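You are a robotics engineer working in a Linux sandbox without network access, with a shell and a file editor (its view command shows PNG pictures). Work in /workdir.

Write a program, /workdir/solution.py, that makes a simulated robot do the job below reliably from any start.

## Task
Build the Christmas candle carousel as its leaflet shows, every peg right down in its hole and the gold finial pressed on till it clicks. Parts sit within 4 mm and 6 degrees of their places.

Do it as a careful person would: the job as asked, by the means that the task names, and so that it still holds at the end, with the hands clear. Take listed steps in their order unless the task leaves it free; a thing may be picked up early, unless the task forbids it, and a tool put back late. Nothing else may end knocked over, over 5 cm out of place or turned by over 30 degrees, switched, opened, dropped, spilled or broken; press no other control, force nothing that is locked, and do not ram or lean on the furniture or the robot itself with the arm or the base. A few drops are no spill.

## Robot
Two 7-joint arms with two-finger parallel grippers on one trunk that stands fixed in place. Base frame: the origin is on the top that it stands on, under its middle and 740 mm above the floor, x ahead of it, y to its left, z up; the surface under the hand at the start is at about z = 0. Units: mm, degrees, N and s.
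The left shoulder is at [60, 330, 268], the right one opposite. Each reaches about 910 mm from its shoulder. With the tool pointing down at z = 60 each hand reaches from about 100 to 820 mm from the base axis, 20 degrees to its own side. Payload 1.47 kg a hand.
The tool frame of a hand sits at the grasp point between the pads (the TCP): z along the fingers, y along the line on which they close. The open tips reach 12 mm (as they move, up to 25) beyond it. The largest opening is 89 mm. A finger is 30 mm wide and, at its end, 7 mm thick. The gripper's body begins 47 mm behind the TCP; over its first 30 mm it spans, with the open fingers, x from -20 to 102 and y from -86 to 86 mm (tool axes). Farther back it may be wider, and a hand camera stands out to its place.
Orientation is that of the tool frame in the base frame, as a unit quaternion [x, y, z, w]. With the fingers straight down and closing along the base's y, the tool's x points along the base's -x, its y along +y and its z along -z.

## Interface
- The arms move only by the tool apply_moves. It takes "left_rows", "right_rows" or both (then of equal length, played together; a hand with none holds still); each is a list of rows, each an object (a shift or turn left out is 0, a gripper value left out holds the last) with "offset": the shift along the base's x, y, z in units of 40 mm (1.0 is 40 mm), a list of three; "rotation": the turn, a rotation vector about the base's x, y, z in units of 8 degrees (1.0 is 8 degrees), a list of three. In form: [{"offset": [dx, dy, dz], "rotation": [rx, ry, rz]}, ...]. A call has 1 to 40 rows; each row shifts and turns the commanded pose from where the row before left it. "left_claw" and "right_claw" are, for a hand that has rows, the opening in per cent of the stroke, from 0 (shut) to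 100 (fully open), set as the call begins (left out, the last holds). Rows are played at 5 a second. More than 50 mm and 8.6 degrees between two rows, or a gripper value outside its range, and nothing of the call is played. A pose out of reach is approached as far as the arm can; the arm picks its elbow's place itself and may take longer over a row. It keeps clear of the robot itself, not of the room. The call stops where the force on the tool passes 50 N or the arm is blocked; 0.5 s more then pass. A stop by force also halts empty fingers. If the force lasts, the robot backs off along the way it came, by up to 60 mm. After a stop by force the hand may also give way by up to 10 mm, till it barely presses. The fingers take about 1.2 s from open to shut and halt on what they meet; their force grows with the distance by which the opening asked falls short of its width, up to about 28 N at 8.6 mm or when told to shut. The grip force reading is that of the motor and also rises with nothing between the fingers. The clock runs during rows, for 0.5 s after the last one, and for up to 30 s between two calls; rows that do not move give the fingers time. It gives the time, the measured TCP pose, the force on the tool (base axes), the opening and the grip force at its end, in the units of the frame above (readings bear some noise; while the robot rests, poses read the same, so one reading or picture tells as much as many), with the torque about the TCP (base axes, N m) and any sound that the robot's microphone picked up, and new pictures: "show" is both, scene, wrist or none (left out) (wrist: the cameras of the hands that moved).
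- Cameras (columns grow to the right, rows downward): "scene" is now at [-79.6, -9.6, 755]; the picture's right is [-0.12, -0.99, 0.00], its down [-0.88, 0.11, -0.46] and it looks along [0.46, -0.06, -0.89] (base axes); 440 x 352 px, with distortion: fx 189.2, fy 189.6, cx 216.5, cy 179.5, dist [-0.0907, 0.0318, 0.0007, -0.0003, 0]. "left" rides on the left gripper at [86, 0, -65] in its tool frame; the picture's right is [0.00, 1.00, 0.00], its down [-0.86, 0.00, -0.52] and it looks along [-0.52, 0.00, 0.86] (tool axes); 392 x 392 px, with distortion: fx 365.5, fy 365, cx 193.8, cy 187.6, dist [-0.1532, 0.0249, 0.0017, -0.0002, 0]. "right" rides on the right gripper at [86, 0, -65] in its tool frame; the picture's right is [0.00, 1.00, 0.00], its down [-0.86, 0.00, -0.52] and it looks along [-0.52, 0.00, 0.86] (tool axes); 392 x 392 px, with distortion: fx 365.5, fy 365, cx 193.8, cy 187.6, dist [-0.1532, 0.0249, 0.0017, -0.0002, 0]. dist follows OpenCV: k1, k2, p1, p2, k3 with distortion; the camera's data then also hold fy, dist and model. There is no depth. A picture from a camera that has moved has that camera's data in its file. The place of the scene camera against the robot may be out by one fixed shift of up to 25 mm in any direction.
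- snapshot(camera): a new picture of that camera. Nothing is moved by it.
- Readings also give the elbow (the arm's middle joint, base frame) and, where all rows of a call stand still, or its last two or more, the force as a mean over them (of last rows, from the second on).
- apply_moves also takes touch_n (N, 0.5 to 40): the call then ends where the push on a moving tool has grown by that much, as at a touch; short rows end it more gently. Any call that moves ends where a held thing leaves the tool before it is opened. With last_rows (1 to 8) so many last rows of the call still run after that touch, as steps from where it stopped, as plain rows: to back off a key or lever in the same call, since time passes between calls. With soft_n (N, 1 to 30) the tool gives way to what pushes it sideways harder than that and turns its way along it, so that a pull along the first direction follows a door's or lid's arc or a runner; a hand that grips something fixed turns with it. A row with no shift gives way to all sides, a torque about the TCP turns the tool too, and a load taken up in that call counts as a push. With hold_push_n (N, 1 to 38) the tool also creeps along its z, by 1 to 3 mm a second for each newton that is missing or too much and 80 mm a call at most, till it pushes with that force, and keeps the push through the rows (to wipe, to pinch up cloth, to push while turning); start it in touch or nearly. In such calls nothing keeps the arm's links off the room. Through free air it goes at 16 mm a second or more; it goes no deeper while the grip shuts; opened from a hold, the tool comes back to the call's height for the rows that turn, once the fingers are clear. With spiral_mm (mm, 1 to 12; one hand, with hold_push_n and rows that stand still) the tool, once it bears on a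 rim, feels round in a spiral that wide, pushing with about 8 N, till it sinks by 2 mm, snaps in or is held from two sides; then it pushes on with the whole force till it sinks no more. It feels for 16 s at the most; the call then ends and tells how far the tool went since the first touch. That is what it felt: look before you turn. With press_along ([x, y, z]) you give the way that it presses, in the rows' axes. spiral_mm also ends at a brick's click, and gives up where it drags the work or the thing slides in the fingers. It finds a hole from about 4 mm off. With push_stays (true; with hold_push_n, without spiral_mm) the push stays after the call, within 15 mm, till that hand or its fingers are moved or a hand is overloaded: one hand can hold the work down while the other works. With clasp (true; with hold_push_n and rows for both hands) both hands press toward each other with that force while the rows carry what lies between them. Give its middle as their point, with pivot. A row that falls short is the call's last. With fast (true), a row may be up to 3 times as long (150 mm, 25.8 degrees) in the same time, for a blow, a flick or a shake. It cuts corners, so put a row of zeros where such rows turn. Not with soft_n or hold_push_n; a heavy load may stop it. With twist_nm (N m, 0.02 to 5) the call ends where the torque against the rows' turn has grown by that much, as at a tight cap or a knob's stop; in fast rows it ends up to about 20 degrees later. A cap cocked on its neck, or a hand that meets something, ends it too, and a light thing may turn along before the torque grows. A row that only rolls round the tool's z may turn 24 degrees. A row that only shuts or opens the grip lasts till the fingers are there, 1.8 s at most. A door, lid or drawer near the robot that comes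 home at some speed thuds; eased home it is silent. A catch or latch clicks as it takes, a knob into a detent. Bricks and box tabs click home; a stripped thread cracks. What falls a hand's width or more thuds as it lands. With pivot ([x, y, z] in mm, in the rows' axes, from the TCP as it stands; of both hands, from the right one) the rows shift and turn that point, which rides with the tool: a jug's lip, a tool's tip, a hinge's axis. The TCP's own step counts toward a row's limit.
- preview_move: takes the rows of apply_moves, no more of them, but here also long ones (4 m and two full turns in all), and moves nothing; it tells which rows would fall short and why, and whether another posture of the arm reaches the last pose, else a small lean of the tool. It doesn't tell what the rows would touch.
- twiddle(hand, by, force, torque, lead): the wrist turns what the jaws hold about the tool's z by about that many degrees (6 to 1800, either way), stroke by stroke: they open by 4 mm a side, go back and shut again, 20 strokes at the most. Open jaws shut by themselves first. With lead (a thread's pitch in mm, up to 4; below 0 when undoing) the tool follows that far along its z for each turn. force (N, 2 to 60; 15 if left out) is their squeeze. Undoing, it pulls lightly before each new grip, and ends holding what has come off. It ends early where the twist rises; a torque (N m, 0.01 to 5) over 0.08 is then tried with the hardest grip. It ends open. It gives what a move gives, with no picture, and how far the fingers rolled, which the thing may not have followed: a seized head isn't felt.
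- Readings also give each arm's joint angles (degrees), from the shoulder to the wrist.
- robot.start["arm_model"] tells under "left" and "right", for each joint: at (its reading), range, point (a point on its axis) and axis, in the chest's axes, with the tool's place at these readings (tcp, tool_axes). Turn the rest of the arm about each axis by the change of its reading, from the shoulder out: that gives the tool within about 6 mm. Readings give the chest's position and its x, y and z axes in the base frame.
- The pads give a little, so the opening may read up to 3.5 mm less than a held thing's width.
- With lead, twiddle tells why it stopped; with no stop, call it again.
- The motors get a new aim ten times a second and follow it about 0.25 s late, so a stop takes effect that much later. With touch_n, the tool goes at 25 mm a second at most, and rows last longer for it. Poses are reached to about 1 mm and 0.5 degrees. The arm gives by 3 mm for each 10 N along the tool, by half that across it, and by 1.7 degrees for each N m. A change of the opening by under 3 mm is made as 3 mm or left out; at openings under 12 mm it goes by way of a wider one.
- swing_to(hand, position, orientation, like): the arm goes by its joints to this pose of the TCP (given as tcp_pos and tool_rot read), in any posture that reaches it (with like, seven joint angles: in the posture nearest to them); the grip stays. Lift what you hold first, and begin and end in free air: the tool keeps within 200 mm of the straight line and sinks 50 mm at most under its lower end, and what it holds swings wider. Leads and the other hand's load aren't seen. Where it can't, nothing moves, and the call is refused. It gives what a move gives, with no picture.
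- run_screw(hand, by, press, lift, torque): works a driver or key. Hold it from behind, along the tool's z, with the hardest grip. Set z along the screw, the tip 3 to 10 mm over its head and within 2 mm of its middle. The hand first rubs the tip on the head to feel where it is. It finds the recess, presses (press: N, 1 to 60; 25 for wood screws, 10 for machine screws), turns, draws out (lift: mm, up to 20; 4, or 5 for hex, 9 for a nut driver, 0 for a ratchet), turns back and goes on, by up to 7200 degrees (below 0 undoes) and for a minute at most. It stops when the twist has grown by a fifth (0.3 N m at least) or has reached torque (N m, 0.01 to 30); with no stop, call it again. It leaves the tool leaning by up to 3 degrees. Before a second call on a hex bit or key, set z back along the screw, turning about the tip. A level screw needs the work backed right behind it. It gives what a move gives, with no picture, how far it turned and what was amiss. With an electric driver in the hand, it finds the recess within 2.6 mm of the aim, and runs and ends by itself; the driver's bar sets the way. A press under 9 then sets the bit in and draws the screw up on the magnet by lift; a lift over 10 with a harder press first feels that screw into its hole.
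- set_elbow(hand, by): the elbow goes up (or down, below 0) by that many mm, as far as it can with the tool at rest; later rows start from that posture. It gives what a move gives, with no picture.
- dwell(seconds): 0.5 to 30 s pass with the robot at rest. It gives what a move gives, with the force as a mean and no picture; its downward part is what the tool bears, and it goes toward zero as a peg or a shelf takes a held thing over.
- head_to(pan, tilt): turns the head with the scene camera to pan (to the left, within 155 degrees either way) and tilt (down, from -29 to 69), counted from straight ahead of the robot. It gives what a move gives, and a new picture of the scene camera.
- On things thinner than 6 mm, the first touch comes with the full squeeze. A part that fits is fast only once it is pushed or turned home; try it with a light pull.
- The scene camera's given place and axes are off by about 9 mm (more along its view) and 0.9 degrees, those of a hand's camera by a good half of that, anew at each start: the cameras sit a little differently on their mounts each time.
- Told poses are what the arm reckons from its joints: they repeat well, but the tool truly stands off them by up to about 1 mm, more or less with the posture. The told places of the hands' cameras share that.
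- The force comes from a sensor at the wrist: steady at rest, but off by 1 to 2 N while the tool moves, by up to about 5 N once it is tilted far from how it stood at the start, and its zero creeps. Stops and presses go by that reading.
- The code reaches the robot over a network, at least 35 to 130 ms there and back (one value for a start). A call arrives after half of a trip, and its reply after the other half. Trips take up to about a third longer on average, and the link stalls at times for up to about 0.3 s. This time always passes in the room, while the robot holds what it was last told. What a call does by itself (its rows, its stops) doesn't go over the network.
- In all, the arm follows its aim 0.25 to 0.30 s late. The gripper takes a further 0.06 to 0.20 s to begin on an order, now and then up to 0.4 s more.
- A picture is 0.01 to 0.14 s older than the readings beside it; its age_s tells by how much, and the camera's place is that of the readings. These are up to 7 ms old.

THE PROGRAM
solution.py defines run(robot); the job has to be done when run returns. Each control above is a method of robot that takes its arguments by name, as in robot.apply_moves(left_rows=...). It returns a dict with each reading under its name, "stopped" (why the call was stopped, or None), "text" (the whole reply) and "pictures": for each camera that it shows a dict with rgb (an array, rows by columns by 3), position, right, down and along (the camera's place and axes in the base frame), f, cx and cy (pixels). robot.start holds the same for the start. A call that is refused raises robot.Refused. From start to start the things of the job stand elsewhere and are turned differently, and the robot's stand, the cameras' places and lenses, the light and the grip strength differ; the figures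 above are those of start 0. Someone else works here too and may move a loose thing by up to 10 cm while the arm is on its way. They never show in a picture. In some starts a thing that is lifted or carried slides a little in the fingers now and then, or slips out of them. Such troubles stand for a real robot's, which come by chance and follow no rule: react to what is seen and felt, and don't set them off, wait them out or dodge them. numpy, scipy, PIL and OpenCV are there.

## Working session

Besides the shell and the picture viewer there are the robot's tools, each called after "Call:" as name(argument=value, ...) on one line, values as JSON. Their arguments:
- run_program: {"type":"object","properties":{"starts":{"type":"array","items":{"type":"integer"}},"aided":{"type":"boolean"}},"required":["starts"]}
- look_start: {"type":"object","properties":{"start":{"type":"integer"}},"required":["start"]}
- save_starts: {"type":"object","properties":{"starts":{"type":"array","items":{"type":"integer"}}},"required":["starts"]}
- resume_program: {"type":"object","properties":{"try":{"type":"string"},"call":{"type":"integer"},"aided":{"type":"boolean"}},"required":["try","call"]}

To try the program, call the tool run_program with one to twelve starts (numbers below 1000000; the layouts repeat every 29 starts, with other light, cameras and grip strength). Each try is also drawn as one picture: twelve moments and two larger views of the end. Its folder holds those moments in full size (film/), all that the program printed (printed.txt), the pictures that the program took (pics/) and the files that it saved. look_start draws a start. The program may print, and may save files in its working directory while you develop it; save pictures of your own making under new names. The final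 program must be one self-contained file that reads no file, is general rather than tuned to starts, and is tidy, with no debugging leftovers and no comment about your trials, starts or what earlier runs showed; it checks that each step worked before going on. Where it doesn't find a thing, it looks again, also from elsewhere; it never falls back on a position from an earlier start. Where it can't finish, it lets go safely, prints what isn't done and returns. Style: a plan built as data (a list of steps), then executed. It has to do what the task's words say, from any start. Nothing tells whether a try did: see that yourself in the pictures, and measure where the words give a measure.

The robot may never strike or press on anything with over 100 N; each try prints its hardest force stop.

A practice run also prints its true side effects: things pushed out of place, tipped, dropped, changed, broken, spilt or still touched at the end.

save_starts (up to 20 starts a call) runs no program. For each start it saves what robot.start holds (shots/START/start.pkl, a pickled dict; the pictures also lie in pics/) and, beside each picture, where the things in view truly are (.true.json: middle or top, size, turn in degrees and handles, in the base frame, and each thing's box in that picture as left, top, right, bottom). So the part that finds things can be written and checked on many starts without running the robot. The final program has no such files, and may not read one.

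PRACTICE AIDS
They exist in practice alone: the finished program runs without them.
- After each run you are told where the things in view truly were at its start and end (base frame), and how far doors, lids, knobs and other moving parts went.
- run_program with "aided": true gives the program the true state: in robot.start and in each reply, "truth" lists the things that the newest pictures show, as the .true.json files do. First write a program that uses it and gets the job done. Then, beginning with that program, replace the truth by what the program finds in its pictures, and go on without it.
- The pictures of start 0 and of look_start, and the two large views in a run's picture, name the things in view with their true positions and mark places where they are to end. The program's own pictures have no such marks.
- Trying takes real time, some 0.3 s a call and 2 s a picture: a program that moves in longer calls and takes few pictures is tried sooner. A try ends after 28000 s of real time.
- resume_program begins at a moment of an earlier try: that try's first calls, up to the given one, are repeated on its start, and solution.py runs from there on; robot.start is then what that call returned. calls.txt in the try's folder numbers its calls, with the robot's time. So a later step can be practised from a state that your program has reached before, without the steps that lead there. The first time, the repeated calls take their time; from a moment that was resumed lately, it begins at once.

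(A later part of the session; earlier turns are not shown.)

Call:
run_program(starts=[64,72,73,58,61,69,74,59,60,63,67,71], aided=true)

```text
start 64: the simulator could not run this start; take another

start 72: the program ran to its end; ended at 2142 s after 1550 calls; force stops 0; side effects: none; picture: runs/023_start72/film.png
truly, at the start (base frame, mm): carousel base middle [320.0, -114.0, 21.0], turned -90.0 degrees; round turntable middle [219.0, 99.0, 17.0], turned -87.0 degrees; toadstool middle [213.0, -395.0, 25.0], turned -111.0 degrees; fir tree middle [179.0, -338.0, 32.0], turned 134.0 degrees; fir tree middle [533.0, -341.0, 32.0], turned 56.0 degrees; turned pillar middle [250.0, -284.0, 79.0], turned -90.0 degrees; turned pillar middle [320.0, -284.0, 79.0], turned -90.0 degrees; turned pillar middle [390.0, -284.0, 79.0], turned -90.0 degrees; candle middle [380.0, -336.0, 46.0], turned -90.0 degrees; candle middle [430.0, -336.0, 46.0], turned -90.0 degrees; candle middle [480.0, -336.0, 46.0], turned -90.0 degrees; three-cornered crown middle [397.0, -493.0, 13.0], turned 80.0 degrees; long spindle middle [460.0, -284.0, 95.0], turned -90.0 degrees; fan hub middle [160.0, 222.0, 12.0], turned -95.0 degrees; fan vane middle [503.0, 345.0, 12.0], turned -110.0 degrees; fan vane middle [227.0, 334.0, 8.0], turned -92.0 degrees
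truly, at the end (base frame, mm): carousel base middle [320.0, -114.0, 21.0], turned -90.0 degrees; round turntable middle [320.0, -113.0, 47.0], turned -88.0 degrees; fir tree middle [284.0, -115.0, 64.0], turned 166.0 degrees; fir tree middle [338.0, -80.0, 64.0], turned 74.0 degrees; turned pillar middle [281.0, -46.0, 84.0], turned -89.0 degrees; turned pillar middle [398.0, -113.0, 84.0], turned -90.0 degrees; turned pillar middle [282.0, -181.0, 84.0], turned -89.0 degrees; candle middle [363.0, -39.0, 51.0], turned -59.0 degrees; candle middle [234.0, -115.0, 51.0], turned -29.0 degrees; three-cornered crown middle [311.0, -96.0, 154.0], turned 30.0 degrees; long spindle middle [321.0, -112.0, 135.0], turned -88.0 degrees; fan hub middle [321.0, -111.0, 202.0], turned -90.0 degrees; fan vane middle [321.0, -179.0, 215.0], turned -90.0 degrees; fan vane middle [262.0, -145.0, 215.0], turned -150.0 degrees; fan vane middle [262.0, -77.0, 214.0], turned 150.0 degrees; fan vane middle [321.0, -43.0, 213.0], turned 90.0 degrees
the turntable slipped out of the right hand
the carousel looks wrong after setting the candle
the vane slipped out of the left hand
the carousel is built

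start 73: the program did not end by itself; ended at 1715 s after 1260 calls; force stops 0; side effects: none; picture: runs/023_start73/film.png
truly, at the start (base frame, mm): carousel base middle [351.0, -178.0, 21.0], turned -92.0 degrees; round turntable middle [275.0, 49.0, 17.0], turned -91.0 degrees; toadstool middle [157.0, -200.0, 25.0], turned 105.0 degrees; fir tree middle [150.0, -297.0, 32.0], turned 147.0 degrees; fir tree middle [267.0, -456.0, 12.0], turned 109.0 degrees; turned pillar middle [257.0, -358.0, 79.0], turned -88.0 degrees; turned pillar middle [327.0, -356.0, 79.0], turned -88.0 degrees; turned pillar middle [397.0, -353.0, 79.0], turned -88.0 degrees; candle middle [438.0, -404.0, 46.0], turned -88.0 degrees; candle middle [488.0, -402.0, 46.0], turned -88.0 degrees; three-cornered crown middle [278.0, -583.0, 13.0], turned 12.0 degrees; long spindle middle [467.0, -351.0, 95.0], turned -88.0 degrees; fan hub middle [155.0, -29.0, 12.0], turned 92.0 degrees; fan vane middle [408.0, 241.0, 28.0], turned 1.0 degrees; fan vane middle [195.0, 224.0, 8.0], turned 163.0 degrees; fan vane middle [280.0, 346.0, 8.0], turned 179.0 degrees
truly, at the end (base frame, mm): carousel base middle [351.0, -178.0, 21.0], turned -92.0 degrees; round turntable middle [351.0, -178.0, 47.0], turned -91.0 degrees; fir tree middle [314.0, -178.0, 64.0], turned -135.0 degrees; turned pillar middle [315.0, -108.0, 84.0], turned -77.0 degrees; turned pillar middle [310.0, -244.0, 84.0], turned -91.0 degrees; candle middle [397.0, -105.0, 51.0], turned -91.0 degrees; candle middle [265.0, -175.0, 51.0], turned -77.0 degrees; three-cornered crown middle [343.0, -160.0, 154.0], turned 28.0 degrees; fan hub middle [352.0, -178.0, 202.0], turned 88.0 degrees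; fan vane middle [408.0, 241.0, 28.0], turned 1.0 degrees; fan vane middle [195.0, 224.0, 8.0], turned 163.0 degrees; fan vane middle [280.0, 346.0, 8.0], turned 179.0 degrees; fan vane middle [410.0, 79.0, 28.0], turned 1.0 degrees; fan vane middle [411.0, 25.0, 28.0], turned 1.0 degrees; fan vane middle [431.0, 151.0, 27.0], turned 173.0 degrees; finial middle [295.0, 186.0, 11.0], turned 57.0 degrees
the fir tree slipped out of the left hand
the candle slipped out of the right hand
no finial is to be seen
no finial is to be seen

start 58: the program ran to its end; ended at 3099 s after 2099 calls; force stops 0; side effects: none; picture: runs/023_start58/film.png
truly, at the start (base frame, mm): carousel base middle [311.0, -123.0, 21.0], turned -91.0 degrees; round turntable middle [184.0, 81.0, 17.0], turned -72.0 degrees; toadstool middle [146.0, -92.0, 25.0], turned -112.0 degrees; fir tree middle [177.0, -278.0, 32.0], turned -31.0 degrees; fir tree middle [577.0, -220.0, 32.0], turned 21.0 degrees; turned pillar middle [252.0, -271.0, 79.0], turned -89.0 degrees; turned pillar middle [322.0, -269.0, 79.0], turned -89.0 degrees; turned pillar middle [392.0, -267.0, 79.0], turned -89.0 degrees; candle middle [383.0, -320.0, 46.0], turned -89.0 degrees; candle middle [433.0, -319.0, 46.0], turned -89.0 degrees; candle middle [483.0, -317.0, 46.0], turned -89.0 degrees; three-cornered crown middle [519.0, -474.0, 13.0], turned 149.0 degrees; long spindle middle [462.0, -266.0, 95.0], turned -89.0 degrees; fan hub middle [255.0, 213.0, 12.0], turned 169.0 degrees; fan vane middle [314.0, 371.0, 8.0], turned -107.0 degrees; fan vane middle [419.0, 239.0, 28.0], turned 0.0 degrees
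truly, at the end (base frame, mm): carousel base middle [311.0, -123.0, 21.0], turned -91.0 degrees; round turntable middle [311.0, -123.0, 47.0], turned -90.0 degrees; fir tree middle [274.0, -123.0, 64.0], turned 28.0 degrees; turned pillar middle [273.0, -55.0, 84.0], turned -90.0 degrees; turned pillar middle [271.0, -190.0, 84.0], turned -92.0 degrees; candle middle [225.0, -121.0, 51.0], turned -91.0 degrees; candle middle [353.0, -198.0, 51.0], turned -76.0 degrees; candle middle [355.0, -49.0, 51.0], turned -76.0 degrees; three-cornered crown middle [301.0, -139.0, 154.0], turned 149.0 degrees; fan hub middle [313.0, -122.0, 202.0], turned 149.0 degrees; fan vane middle [312.0, -190.0, 215.0], turned -91.0 degrees; fan vane middle [315.0, -54.0, 213.0], turned 89.0 degrees; fan vane middle [372.0, -157.0, 214.0], turned -31.0 degrees; fan vane middle [255.0, -87.0, 215.0], turned 149.0 degrees; fan vane middle [373.0, -89.0, 213.0], turned 29.0 degrees; fan vane middle [253.0, -154.0, 216.0], turned -151.0 degrees
the fir tree slipped out of the left hand
no hand has room for the next move
no hand has room for the next move
no hand has room for the next move
no hand has room for the next move
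no hand has room for the next move
the vane slipped out of the right hand
the carousel is built

start 61: the simulator could not run this start; take another

start 69: the program ran to its end; ended at 2207 s after 1570 calls; force stops 0; side effects: none; picture: runs/023_start69/film.png
truly, at the start (base frame, mm): carousel base middle [349.0, 159.0, 21.0], turned -88.0 degrees; round turntable middle [54.0, 601.0, 17.0], turned -74.0 degrees; toadstool middle [222.0, -153.0, 25.0], turned -53.0 degrees; fir tree middle [151.0, 204.0, 32.0], turned 175.0 degrees; fir tree middle [569.0, -71.0, 32.0], turned 70.0 degrees; turned pillar middle [209.0, -11.0, 79.0], turned -93.0 degrees; turned pillar middle [279.0, -15.0, 79.0], turned -93.0 degrees; turned pillar middle [349.0, -18.0, 79.0], turned -93.0 degrees; candle middle [337.0, -70.0, 46.0], turned -93.0 degrees; candle middle [387.0, -72.0, 46.0], turned -93.0 degrees; candle middle [437.0, -75.0, 46.0], turned -93.0 degrees; three-cornered crown middle [389.0, -250.0, 13.0], turned 50.0 degrees; long spindle middle [419.0, -22.0, 95.0], turned -93.0 degrees; fan vane middle [521.0, 675.0, 8.0], turned -39.0 degrees; fan vane middle [427.0, 528.0, 28.0], turned 2.0 degrees; fan vane middle [428.0, 474.0, 28.0], turned 2.0 degrees
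truly, at the end (base frame, mm): carousel base middle [349.0, 159.0, 21.0], turned -88.0 degrees; round turntable middle [349.0, 159.0, 47.0], turned -87.0 degrees; toadstool middle [366.0, 193.0, 57.0], turned 125.0 degrees; fir tree middle [370.0, 128.0, 64.0], turned -164.0 degrees; fir tree middle [312.0, 157.0, 64.0], turned 73.0 degrees; turned pillar middle [313.0, 90.0, 84.0], turned -87.0 degrees; turned pillar middle [427.0, 162.0, 84.0], turned -88.0 degrees; turned pillar middle [307.0, 225.0, 84.0], turned -89.0 degrees; candle middle [395.0, 86.0, 51.0], turned -86.0 degrees; candle middle [263.0, 155.0, 51.0], turned -73.0 degrees; three-cornered crown middle [339.0, 176.0, 154.0], turned 33.0 degrees; long spindle middle [349.0, 160.0, 135.0], turned -92.0 degrees; fan hub middle [349.0, 161.0, 202.0], turned 93.0 degrees; fan vane middle [289.0, 192.0, 214.0], turned 153.0 degrees; fan vane middle [407.0, 198.0, 214.0], turned 33.0 degrees; fan vane middle [352.0, 93.0, 215.0], turned -87.0 degrees
the toadstool slipped out of the left hand
the candle slipped out of the left hand
the vane wasn't where it had been
the carousel is built

start 74: the simulator could not run this start; take another

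start 59: the simulator could not run this start; take another

start 60: the program ran to its end; ended at 2107 s after 1544 calls; force stops 0; side effects: none; picture: runs/023_start60/film.png
truly, at the start (base frame, mm): carousel base middle [313.0, 123.0, 21.0], turned -83.0 degrees; round turntable middle [211.0, 322.0, 17.0], turned -74.0 degrees; toadstool middle [106.0, 227.0, 25.0], turned -88.0 degrees; fir tree middle [442.0, -168.0, 32.0], turned 80.0 degrees; fir tree middle [132.0, 32.0, 32.0], turned 139.0 degrees; turned pillar middle [124.0, -83.0, 79.0], turned -86.0 degrees; turned pillar middle [194.0, -78.0, 79.0], turned -86.0 degrees; turned pillar middle [263.0, -74.0, 79.0], turned -86.0 degrees; candle middle [257.0, -126.0, 46.0], turned -86.0 degrees; candle middle [307.0, -123.0, 46.0], turned -86.0 degrees; candle middle [357.0, -120.0, 46.0], turned -86.0 degrees; three-cornered crown middle [235.0, -281.0, 13.0], turned 94.0 degrees; long spindle middle [333.0, -69.0, 95.0], turned -86.0 degrees; fan vane middle [342.0, 637.0, 8.0], turned -30.0 degrees; fan vane middle [375.0, 492.0, 28.0], turned 6.0 degrees; fan vane middle [269.0, 505.0, 8.0], turned 80.0 degrees
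truly, at the end (base frame, mm): carousel base middle [313.0, 123.0, 21.0], turned -83.0 degrees; round turntable middle [313.0, 123.0, 47.0], turned -83.0 degrees; toadstool middle [328.0, 157.0, 57.0], turned -112.0 degrees; fir tree middle [277.0, 118.0, 64.0], turned 76.0 degrees; fir tree middle [336.0, 94.0, 64.0], turned 116.0 degrees; turned pillar middle [267.0, 186.0, 84.0], turned -84.0 degrees; turned pillar middle [282.0, 52.0, 84.0], turned -83.0 degrees; candle middle [347.0, 203.0, 51.0], turned -103.0 degrees; candle middle [228.0, 113.0, 51.0], turned -128.0 degrees; candle middle [364.0, 54.0, 51.0], turned -154.0 degrees; three-cornered crown middle [302.0, 139.0, 154.0], turned 37.0 degrees; long spindle middle [314.0, 124.0, 135.0], turned -87.0 degrees; fan hub middle [314.0, 124.0, 202.0], turned 37.0 degrees; fan vane middle [322.0, 57.0, 215.0], turned -83.0 degrees; fan vane middle [376.0, 98.0, 214.0], turned -23.0 degrees; fan vane middle [368.0, 165.0, 214.0], turned 37.0 degrees
the turntable slipped out of the right hand
the candle slipped out of the right hand
the finial slipped out of the left hand
the carousel is built

start 63: the program ran to its end; ended at 2129 s after 1607 calls; force stops 0; side effects: none; picture: runs/023_start63/film.png
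truly, at the start (base frame, mm): carousel base middle [344.0, 195.0, 21.0], turned -89.0 degrees; round turntable middle [270.0, 397.0, 17.0], turned -80.0 degrees; toadstool middle [185.0, -31.0, 25.0], turned -84.0 degrees; fir tree middle [503.0, 134.0, 32.0], turned -153.0 degrees; fir tree middle [293.0, -88.0, 12.0], turned 1.0 degrees; turned pillar middle [252.0, 24.0, 79.0], turned -87.0 degrees; turned pillar middle [322.0, 27.0, 79.0], turned -87.0 degrees; turned pillar middle [392.0, 31.0, 79.0], turned -87.0 degrees; candle middle [384.0, -22.0, 46.0], turned -87.0 degrees; candle middle [434.0, -19.0, 46.0], turned -87.0 degrees; candle middle [484.0, -17.0, 46.0], turned -87.0 degrees; three-cornered crown middle [313.0, -233.0, 13.0], turned 126.0 degrees; long spindle middle [461.0, 34.0, 95.0], turned -87.0 degrees; fan hub middle [150.0, 249.0, 12.0], turned 148.0 degrees; fan vane middle [472.0, 666.0, 8.0], turned -8.0 degrees; fan vane middle [417.0, 551.0, 28.0], turned 0.0 degrees
truly, at the end (base frame, mm): carousel base middle [344.0, 195.0, 21.0], turned -89.0 degrees; round turntable middle [343.0, 195.0, 47.0], turned -90.0 degrees; fir tree middle [361.0, 163.0, 64.0], turned 171.0 degrees; fir tree middle [306.0, 195.0, 64.0], turned 59.0 degrees; turned pillar middle [422.0, 196.0, 84.0], turned -87.0 degrees; turned pillar middle [305.0, 127.0, 84.0], turned -91.0 degrees; turned pillar middle [304.0, 262.0, 84.0], turned 83.0 degrees; candle middle [258.0, 194.0, 51.0], turned -118.0 degrees; candle middle [387.0, 120.0, 51.0], turned -75.0 degrees; three-cornered crown middle [334.0, 178.0, 154.0], turned 150.0 degrees; long spindle middle [343.0, 195.0, 135.0], turned -88.0 degrees; fan hub middle [343.0, 195.0, 202.0], turned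 151.0 degrees; fan vane middle [284.0, 228.0, 214.0], turned 151.0 degrees; fan vane middle [403.0, 163.0, 214.0], turned -29.0 degrees; fan vane middle [285.0, 160.0, 214.0], turned -149.0 degrees; fan vane middle [402.0, 230.0, 214.0], turned 31.0 degrees
the pillar slipped out of the left hand
the fingers didn't shut on the crown
the crown slipped out of the left hand
the carousel is built

start 67: the program ran to its end; ended at 2058 s after 1477 calls; force stops 0; side effects: none; picture: runs/023_start67/film.png
truly, at the start (base frame, mm): carousel base middle [361.0, 158.0, 21.0], turned -91.0 degrees; round turntable middle [247.0, 346.0, 17.0], turned 73.0 degrees; toadstool middle [529.0, -113.0, 25.0], turned -67.0 degrees; fir tree middle [190.0, 160.0, 32.0], turned 90.0 degrees; fir tree middle [553.0, 8.0, 32.0], turned 84.0 degrees; turned pillar middle [212.0, -20.0, 79.0], turned -88.0 degrees; turned pillar middle [282.0, -18.0, 79.0], turned -88.0 degrees; turned pillar middle [352.0, -16.0, 79.0], turned -88.0 degrees; candle middle [344.0, -68.0, 46.0], turned -88.0 degrees; candle middle [394.0, -67.0, 46.0], turned -88.0 degrees; candle middle [444.0, -65.0, 46.0], turned -88.0 degrees; three-cornered crown middle [235.0, -232.0, 13.0], turned -100.0 degrees; long spindle middle [422.0, -14.0, 95.0], turned -88.0 degrees; fan vane middle [403.0, 694.0, 8.0], turned 13.0 degrees; fan vane middle [426.0, 574.0, 28.0], turned -178.0 degrees; fan vane middle [425.0, 445.0, 28.0], turned 5.0 degrees
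truly, at the end (base frame, mm): carousel base middle [361.0, 158.0, 21.0], turned -91.0 degrees; round turntable middle [362.0, 158.0, 47.0], turned 30.0 degrees; toadstool middle [380.0, 190.0, 57.0], turned -69.0 degrees; fir tree middle [325.0, 158.0, 64.0], turned 90.0 degrees; fir tree middle [380.0, 126.0, 64.0], turned 77.0 degrees; turned pillar middle [440.0, 157.0, 84.0], turned -90.0 degrees; turned pillar middle [323.0, 227.0, 84.0], turned 40.0 degrees; turned pillar middle [321.0, 91.0, 84.0], turned -92.0 degrees; candle middle [275.0, 160.0, 51.0], turned -90.0 degrees; candle middle [403.0, 82.0, 51.0], turned -16.0 degrees; three-cornered crown middle [382.0, 158.0, 154.0], turned -91.0 degrees; long spindle middle [362.0, 159.0, 135.0], turned -93.0 degrees; fan hub middle [363.0, 159.0, 202.0], turned 149.0 degrees; fan vane middle [365.0, 227.0, 214.0], turned 89.0 degrees; fan vane middle [306.0, 195.0, 215.0], turned 149.0 degrees; fan vane middle [304.0, 126.0, 215.0], turned -151.0 degrees
the pillar slipped out of the left hand
the finial slipped out of the left hand
the carousel is built

start 71: the simulator could not run this start; take another
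```

```bash
cd /workdir; ls -d runs/023*; for s in 64 61 74 59 71 73; do echo "== $s"; ls runs/023_start$s 2>/dev/null| tr '\n' ' '; tail -n 4 runs/023_start$s/log.txt | cut -c1-200; done; free -m; df -h /workdir /tmp; du -sh runs; nproc
```

```text
runs/023_start58
runs/023_start59
runs/023_start60
runs/023_start61
runs/023_start63
runs/023_start64
runs/023_start67
runs/023_start69
runs/023_start71
runs/023_start72
runs/023_start73
runs/023_start74
== 64
log.txt looks.pkl pics printed.txt solution.py states.pkl [97 210s] SEATED fir tree [-0.3, -0.1, 0.1, -0.1, 0.1, -0.0] 0.91 parent yaw -0.3
[97 210s] === advance setting 2 x fir tree on the turntable real 632 cpu 97
[97 210s] choose fir tree [ 158.  -281.9   -1.1    0.4   -0.1   -0.1] firm-direct 3.9 s -> None
[97 210s] choose fir tree [ 158.  -281.9   -1.1    0.4   -0.1   -0.1] turn-relay 3.8 s -> None
== 61
log.txt looks.pkl pics printed.txt solution.py states.pkl [163 321s]    . seat/insert/push_in/glide r [337.  -73.1  80.4] F [-0.8  0.1 -0.8] w 29.7 {'touch_n': 2.5} 
[163 321s]     at [ 0.6  0.1  2.3  0.1 -0.5 -0.5]  {'touch_n': 2.5}
[164 323s]    . seat/insert/push_in/glide r [337.4 -73.1  77.8] F [-0.9  0.4  0.1] w 29.7 {'touch_n': 3} STOP row 3 (right hand): the force on the tool changed by as much as was asked; the 
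[164 323s]     at [ 0.6  0.1 -0.3  0.1  0.1  0.3] touch {'touch_n': 3}
== 74
log.txt looks.pkl pics printed.txt solution.py states.pkl [102 254s]    . take/get_hold/shut_on/glide r [ 249.8 -435.3   54.7] F [0.1 0.  0. ] w 46.0 {'touch_n': 4} 
[103 256s]    . take/get_hold/shut_on/glide r [ 246.9 -434.5   43. ] F [ 0.5 -0.1 -0.2] w 46.0 {'touch_n': 3} 
[104 257s]    . take/get_hold/shut_on/set_opening r [ 246.8 -434.6   43. ] F [ 0.2 -0.2  0.1] w 27.5 {'right_claw': 0.0} 
[105 259s]    . take/glide r [ 247.  -434.    62.8] F [ 0.2 -0.3 -0.6] w 27.5  
== 59
log.txt looks.pkl pics printed.txt solution.py states.pkl [148 307s]   look 36 right recover/relocate/look_round/overview/view_from
[149 309s]    . recover/relocate/look_round/view_from/travel/glide r [  68.9 -107.6  295.3] F [0.  0.  0.1] w 88.8  
[150 310s]    . recover/relocate/look_round/view_from/look r [  69.  -107.6  296.1] F [-0.1  0.   0.2] w 88.8 {'show': 'wrist'} 
[150 310s]   look 37 right recover/relocate/look_round/view_from
== 71
log.txt looks.pkl pics printed.txt solution.py states.pkl [132 270s]    . seat/looks_right/look/look r [347.8 -91.5 137.1] F [-0.1 -0.1  0. ] w 37.2 {'show': 'wrist'} 
[132 270s]   look 35 right seat/looks_right/look
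[133 271s]    . seat/looks_right/look/look l [248.9 -33.2 142.5] F [ 0.4 -1.1  0.5] w 88.8 {'show': 'wrist'} 
[133 271s]   look 36 left seat/looks_right/look
== 73
calls.txt film film.png log.txt looks.pkl pics printed.txt solution.py states.pkl [654 1710s]   look 141 right parts/look_again/survey/sweep/overview/view_from
[655 1714s]    . parts/look_again/survey/sweep/overview/view_from/travel/glide r [ 207.1 -514.   430.8] F [-1.   0.3  1.2] w 88.8  
[656 1715s]    . parts/look_again/survey/sweep/overview/view_from/look r [ 205.9 -513.8  431.7] F [-1.1  0.1  1.2] w 88.8 {'show': 'wrist'} 
[656 1715s]   look 142 right parts/look_again/survey/sweep/overview/view_from
               total        used        free      shared  buff/cache   available
Mem:            3984         367        3362          13         492        3617
Swap:              0           0           0
Filesystem      Size  Used Avail Use% Mounted on
/dev/vda        252G  6.5G   75G   8% /
/dev/vda        252G  6.5G   75G   8% /
5.0G	runs
2
```

```bash
cd /workdir && dmesg 2>/dev/null | grep -i -E "oom|killed" | tail -8 | cut -c1-220; cat src/30_vision.py
```

```text
# ---------------------------------------------------------------- pictures

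OPPONENT = np.array([(0.3, 0.3, 0.3), (1.0, -1.0, 0.0), (0.0, 0.7, -0.7)], np.float32)


class Camera:
    """A pinhole camera at a told pose. The mount corrects that pose; the things in front ride with the hand."""

    def __init__(self, told, mount=np.eye(4), in_front=(), focal=365.0, size=(392, 392)):
        self.told, self.mount, self.in_front = told, mount, list(in_front)
        self.focal, self.size, self.middle = focal, np.array(size), np.array(size) / 2
        self.valid = np.pad(np.ones(self.size[::-1] - 2, bool), 1)

    @property
    def pose(self):
        return self.told @ self.mount

    def pixels(self, points, frame=np.eye(4)):
        seen = moved(inv(self.pose) @ frame, points)
        return seen[..., :2] / np.maximum(seen[..., 2:], 5) * self.focal + self.middle

    def point_at(self, pixels, heights):
        """Where the sight lines through pixels come to these heights."""
        camera = self.pose
        rays = (pixels - self.middle) / self.focal @ camera[:3, :2].T + camera[:3, 2]
        return camera[:3, 3] + rays * ((heights - camera[2, 3]) / np.minimum(rays[..., 2], -0.05))[..., None]

    def scale_at(self, point):
        """Pixels for each mm."""
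        return self.focal / max(moved(inv(self.pose), point)[2], 40)

    def shows(self, points, things):
        """Which points lie in the picture and are hidden by none of the things."""
        camera = self.pose
        column, row = np.clip(self.pixels(points).round().astype(int), 0, self.size - 1).T
        shown = self.valid[row, column] & ((points - camera[:3, 3]) @ camera[:3, 2] > 30)
        rays = unit(points - camera[:3, 3])
        for thing in [*things, *self.in_front]:
            towards = thing.centre - camera[:3, 3]
            near = np.flatnonzero(shown & (towards @ towards - (rays @ towards) ** 2 < thing.shape.radius ** 2))
            if len(near):
                inside = inv(thing.pose)
                eye, ends = moved(inside, camera[:3, 3]), moved(inside, points[near])
                for solid in thing.shape.solids:
                    shown[near[solid.crossed(eye, ends)]] = False
        return shown

    def silhouettes(self, shape, frame):
        """For each solid, which of its points make its outline, and their pixels."""
        found = []
        for flat in np.split(self.pixels(shape.points, frame), shape.splits):
            corners = cv2.convexHull(flat.astype(np.float32), returnPoints=False)[:, 0]
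            found.append((corners, flat[corners]))
        return found


class View(Camera):
    """A picture, straightened to that of a pinhole camera."""

    def __init__(self, picture, mount, in_front=(), tint=None):
        rgb = np.asarray(picture["rgb"], np.float32)
        axes = Rotation.from_matrix(np.array([picture[key] for key in ("right", "down", "along")]).T).as_matrix()
        super().__init__(pose(picture["position"], axes), mount, in_front, picture["f"], np.add(rgb.shape[1::-1], 48))
        lens = np.array([(self.focal, 0, picture["cx"]), (0, picture.get("fy", self.focal), picture["cy"]), (0, 0, 1)])
        pinhole = np.array([(self.focal, 0, self.middle[0]), (0, self.focal, self.middle[1]), (0, 0, 1)])
        columns, rows = cv2.initUndistortRectifyMap(
            lens, np.array(picture.get("dist", np.zeros(5)), float), None, pinhole, self.size, cv2.CV_32FC1)
        self.image = cv2.remap(rgb, columns, rows, cv2.INTER_CUBIC, borderMode=cv2.BORDER_REPLICATE)
        self.valid &= (columns > 3) & (columns < rgb.shape[1] - 4) & (rows > 3) & (rows < rgb.shape[0] - 4)
        self.tint = mat_tint(self) if tint is None else tint


def sampled(image, pixels):
    pixels = np.float32(pixels)
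    return cv2.remap(image, pixels[..., 0], pixels[..., 1], cv2.INTER_LINEAR, borderMode=cv2.BORDER_REPLICATE)


def outward(loop):
    """The outward normals of a closed line's sides."""
    sides = np.roll(loop, -1, axis=0) - loop
    normals = unit(sides[:, ::-1] * (1, -1))
    return normals * np.sign((normals * (loop - loop.mean(0))).sum())


def along_loop(view, frame, loop, spacing):
    """Points of a closed line at even steps in the picture, and its outward normals there."""
    flat = view.pixels(loop, frame)
    lengths = norm(np.roll(flat, -1, axis=0) - flat, axis=1) + 1e-9
    starts = np.r_[0, np.cumsum(lengths)]
    count = int(np.clip(starts[-1] / spacing, 8, 160))
    at = (np.arange(count) + 0.5) * starts[-1] / count
    side = np.searchsorted(starts, at) - 1
    share = ((at - starts[side]) / lengths[side])[:, None]
    return moved(frame, loop[side] * (1 - share) + np.roll(loop, -1, axis=0)[side] * share), outward(flat)[side]


def outline(view, shape, frame, others):
    """Where the picture should show edges of the thing: points in space and normals in the picture."""
    points, normals = [], []
    eye = moved(inv(frame), view.pose[:3, 3])
    for mark in shape.marks:
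        if (eye[2] - mark.level) * mark.facing > 0.2 * norm(eye):
            at, away = along_loop(view, frame, prism(mark.flat, mark.level), 1.5 if mark.hole else 3.0)
            points.append(at)
            normals.append(-away if mark.hole else away)
    marked = cKDTree(view.pixels(np.vstack(points))) if points else None
    silhouettes = view.silhouettes(shape, frame)
    sides = [(outward(flat), flat) for _, flat in silhouettes]
    for solid, (corners, _) in zip(shape.solids, silhouettes):
        at, away = along_loop(view, frame, solid.points[corners], 2.5)
        flat = view.pixels(at)
        keep = marked.query(flat)[0] > 4 if marked else np.ones(len(at), bool)
        for neighbour, (facing, corner) in zip(shape.solids, sides):
            if neighbour is not solid and neighbour.colour == solid.colour:
                keep &= ((flat + away) @ facing.T - (facing * corner).sum(1)).max(1) > 0.5
        points.append(at[keep])
        normals.append(away[keep])
    points, normals = np.vstack(points), np.vstack(normals)
    keep = view.shows(points, [Thing(shape, frame), *others])
    return points[keep], normals[keep]


class Trace:
    """A thing's outline in a camera, and by how many pixels it moves as the thing moves about the hinge."""

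    def __init__(self, camera, thing, others, hinge):
        points, self.normals = outline(camera, thing.shape, thing.pose, others)
        seen = moved(inv(camera.pose), points)
        pull = np.c_[self.normals, -(self.normals * seen[:, :2]).sum(1) / seen[:, 2]] * camera.focal / seen[:, 2:]
        pull = pull @ camera.pose[:3, :3].T @ hinge[:3, :3]
        self.pixels, self.count = camera.pixels(points), len(points)
        self.slope = np.c_[pull, np.radians(np.cross(moved(inv(hinge), points), pull)), np.ones(self.count)]
        self.slack = 0.7 + 0.25 * camera.focal / seen[:, 2]
        self.weight = 60 / max(self.count, 60)

    @property
    def information(self):
        return (self.slope.T * self.weight / self.slack ** 2) @ self.slope


def doubt(traces):
    """The variance that a fit to all these traces would leave in the place and the lean of their thing."""
    variance = np.diag(inv(np.diag([0.1] * 6 + [10]) + sum(trace.information for trace in traces)))
    return variance @ (1, 1, 0.5, 0.1, 0.1, 0, 0)


class Edges(Trace):
    """The edges that a picture has across the outline, as far out as the thing's spread may carry it."""

    def __init__(self, view, thing, others, hinge, spread, least):
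        super().__init__(view, thing, others, hinge)
        if self.count < 8:
            return
        self.reach = np.ceil(np.clip(2.2 * norm(self.slope[:, :6] * spread, axis=1).max(), least, 60))
        steps = np.arange(-self.reach - 1, self.reach + 1.1, 0.5)
        across = self.pixels[:, None] + self.normals[:, None] * steps[:, None]
        tangents = (self.normals[:, ::-1] * (1, -1))[:, None]
        before, middle, after = (sampled(view.image, across + k * tangents) @ OPPONENT.T for k in (-1, 0, 1))
        mean = (before + middle + after) / 3
        step, sideways = norm(mean[:, 4:] - mean[:, :-4], axis=2), norm((after - before)[:, 2:-2], axis=2)
        peak = np.pad((step[:, 1:-1] > step[:, :-2]) & (step[:, 1:-1] >= step[:, 2:]), ((0, 0), (1, 1)))
        self.merit = peak * step ** 2 / (step ** 2 + sideways ** 2 + 5.0 ** 2)
        lower, higher = np.roll(step, 1, axis=1), np.roll(step, -1, axis=1)
        self.offset = steps[2:-2] + peak * 0.25 * (lower - higher) / np.minimum(lower - 2 * step + higher, -1e-6)

    def votes(self, changes, blur):
        """How much edge the outline would lie on after each of these small changes of the pose."""
        width = 2 * blur
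        spread = cv2.GaussianBlur(np.float32(self.merit), (int(3 * width) * 2 + 1, 1), width) * 2.5 * width
        index = np.clip(np.round(2 * (changes @ self.slope[:, :6].T + self.reach)), 0, 4 * self.reach).astype(int)
        return np.minimum(spread, 1)[np.arange(self.count), index].sum(1) * self.weight

    def nearest(self, change, width):
        """For each point, the likeliest edge's offset and how well it agrees."""
        miss = (self.offset - (self.slope @ change)[:, None]) / (width * self.slack[:, None])
        agreement = self.merit * np.exp(-0.5 * miss ** 2)
        best = np.arange(self.count), agreement.argmax(1)
        return self.offset[best], agreement[best]


def correction(things, views, spread, others, hinge):
    """The common motion that lays the outlines of the things best on the pictures' edges.

    The spread tells how far they may shift along and turn about the axes of the hinge.
    """
    others = [other for other in others if other not in things]
    spread, total, result = np.array(spread, float), np.zeros(7), np.eye(4)
    stiffness = np.diag(1 / np.r_[spread, 0.3] ** 2)
    for share, width in ((1.0, 2.0), (0.0, 1.5), (0.0, 1.0)):
        pivot = hinge @ shift(*total[:3])
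        group = [Thing(thing.shape, result @ thing.pose) for thing in things]
        seen = [Edges(view, one, others + [rest for rest in group if rest is not one], pivot, share * spread, 4 * width)
                for view in views for one in group]
        seen = [edges for edges in seen if edges.count >= 8]
        if not seen:
            break
        change = np.r_[likeliest(seen, spread) if share else np.zeros(6), total[6]]
        total[6] = 0
        for _ in range(4):
            left, right = stiffness.copy(), -stiffness @ total
            for edges in seen:
                offset, agreement = edges.nearest(change, width)
                weighted = edges.slope.T * agreement * edges.weight / edges.slack ** 2
                left, right = left + weighted @ edges.slope, right + weighted @ offset
            change = np.linalg.solve(left, right)
        total += change
        result = pivot @ motion(change) @ inv(pivot) @ result
    return result


def likeliest(seen, spread):
    """The change within the spread that gathers the most votes, by sampling ever nearer to the best ones."""
    best, chance = np.zeros((1, 6)), np.random.default_rng(0)
    for scatter in (1.0, 0.4, 0.2):
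        tries = np.vstack([best, chance.choice(best, 400) + chance.normal(size=(400, 6)) * spread * scatter])
        votes = sum(edges.votes(tries, max(1.0, edges.reach * scatter / 10)) for edges in seen)
        best = tries[np.argsort(0.3 * ((tries / spread) ** 2).sum(1) - votes)[:8]]
    return best[0]


def fitted(thing, views, spread, others=(), hinge=None):
    return correction([thing], views, spread, others, pose(thing.centre) if hinge is None else hinge) @ thing.pose


def edge_support(view, thing, others):
    """The share of the outline that lies on edges, give or take a pixel's slip, and how many points are in sight."""
    edges = Edges(view, thing, [other for other in others if other is not thing], thing.pose, np.zeros(6), 5)
    if edges.count < 8:
        return 0.0, 0
    offset, agreement = edges.nearest(np.zeros(7), 1.5)
    weighted = edges.slope[:, :3].T * agreement * edges.weight
    slip = np.linalg.solve(weighted @ edges.slope[:, :3] + 2 * np.eye(3), weighted @ offset)
    return edges.nearest(np.r_[slip, np.zeros(4)], 1.0)[1].mean(), edges.count


def nearest_twin(shape, frame, reference):
    """Of the poses in which the shape looks the same, the one that is turned most like the reference."""
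    relative = inv(frame) @ reference
    spin = bearing((relative[0, 0] + relative[1, 1], relative[1, 0] - relative[0, 1]))
    return frame @ turn("z", spin - wrap(spin, shape.period) if shape.period else spin)


def sighting(thing, view):
    """Where one view by itself shows the thing, however its camera sits on the mount; or None."""
    for spread in (7, 11, 15):
        guess = Thing(thing.shape, fitted(thing, [view], (spread, spread, 7, 1, 1, 1)))
        guess.pose = fitted(guess, [view], (2, 2, 2, 1, 1, 1))
        if likeness(guess, [view], [], 0.7) > GOOD:
            return guess.pose
    return None


def mount_from(sightings):
    """The camera mount by which the views' sightings of the base agree, and what they still miss by."""
    marks, first = prism(np.vstack([PILLAR_HOLES, CANDLE_CUPS, [(0, 0)]]), 26), next(iter(sightings.values()))
    places = {view: moved(nearest_twin(BASE, at, first), marks) for view, at in sightings.items()}
    seen = [(view, view.pixels(points), view.shows(points, [])) for view, points in places.items()]
    level = shift(*first[:2, 3]) @ turn("z", bearing(first[:, 0]))
    prior = np.array([8, 8, 8, 1, 1, 1, 30, 30, 0.1, 0.1, 0.1, 10]) / 0.4

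    def misses(unknown):
        mount, base = motion(unknown[:6]), nudged(level, unknown[6:])
        off = [(view.pixels(marks, view.pose @ inv(view.told @ mount) @ base) - pixels)[shown].ravel()
               for view, pixels, shown in seen]
        return np.concatenate(off + [unknown / prior])

    solved = least_squares(misses, np.zeros(12), loss="soft_l1")
    return motion(solved.x[:6]), np.median(np.abs(solved.fun))
```

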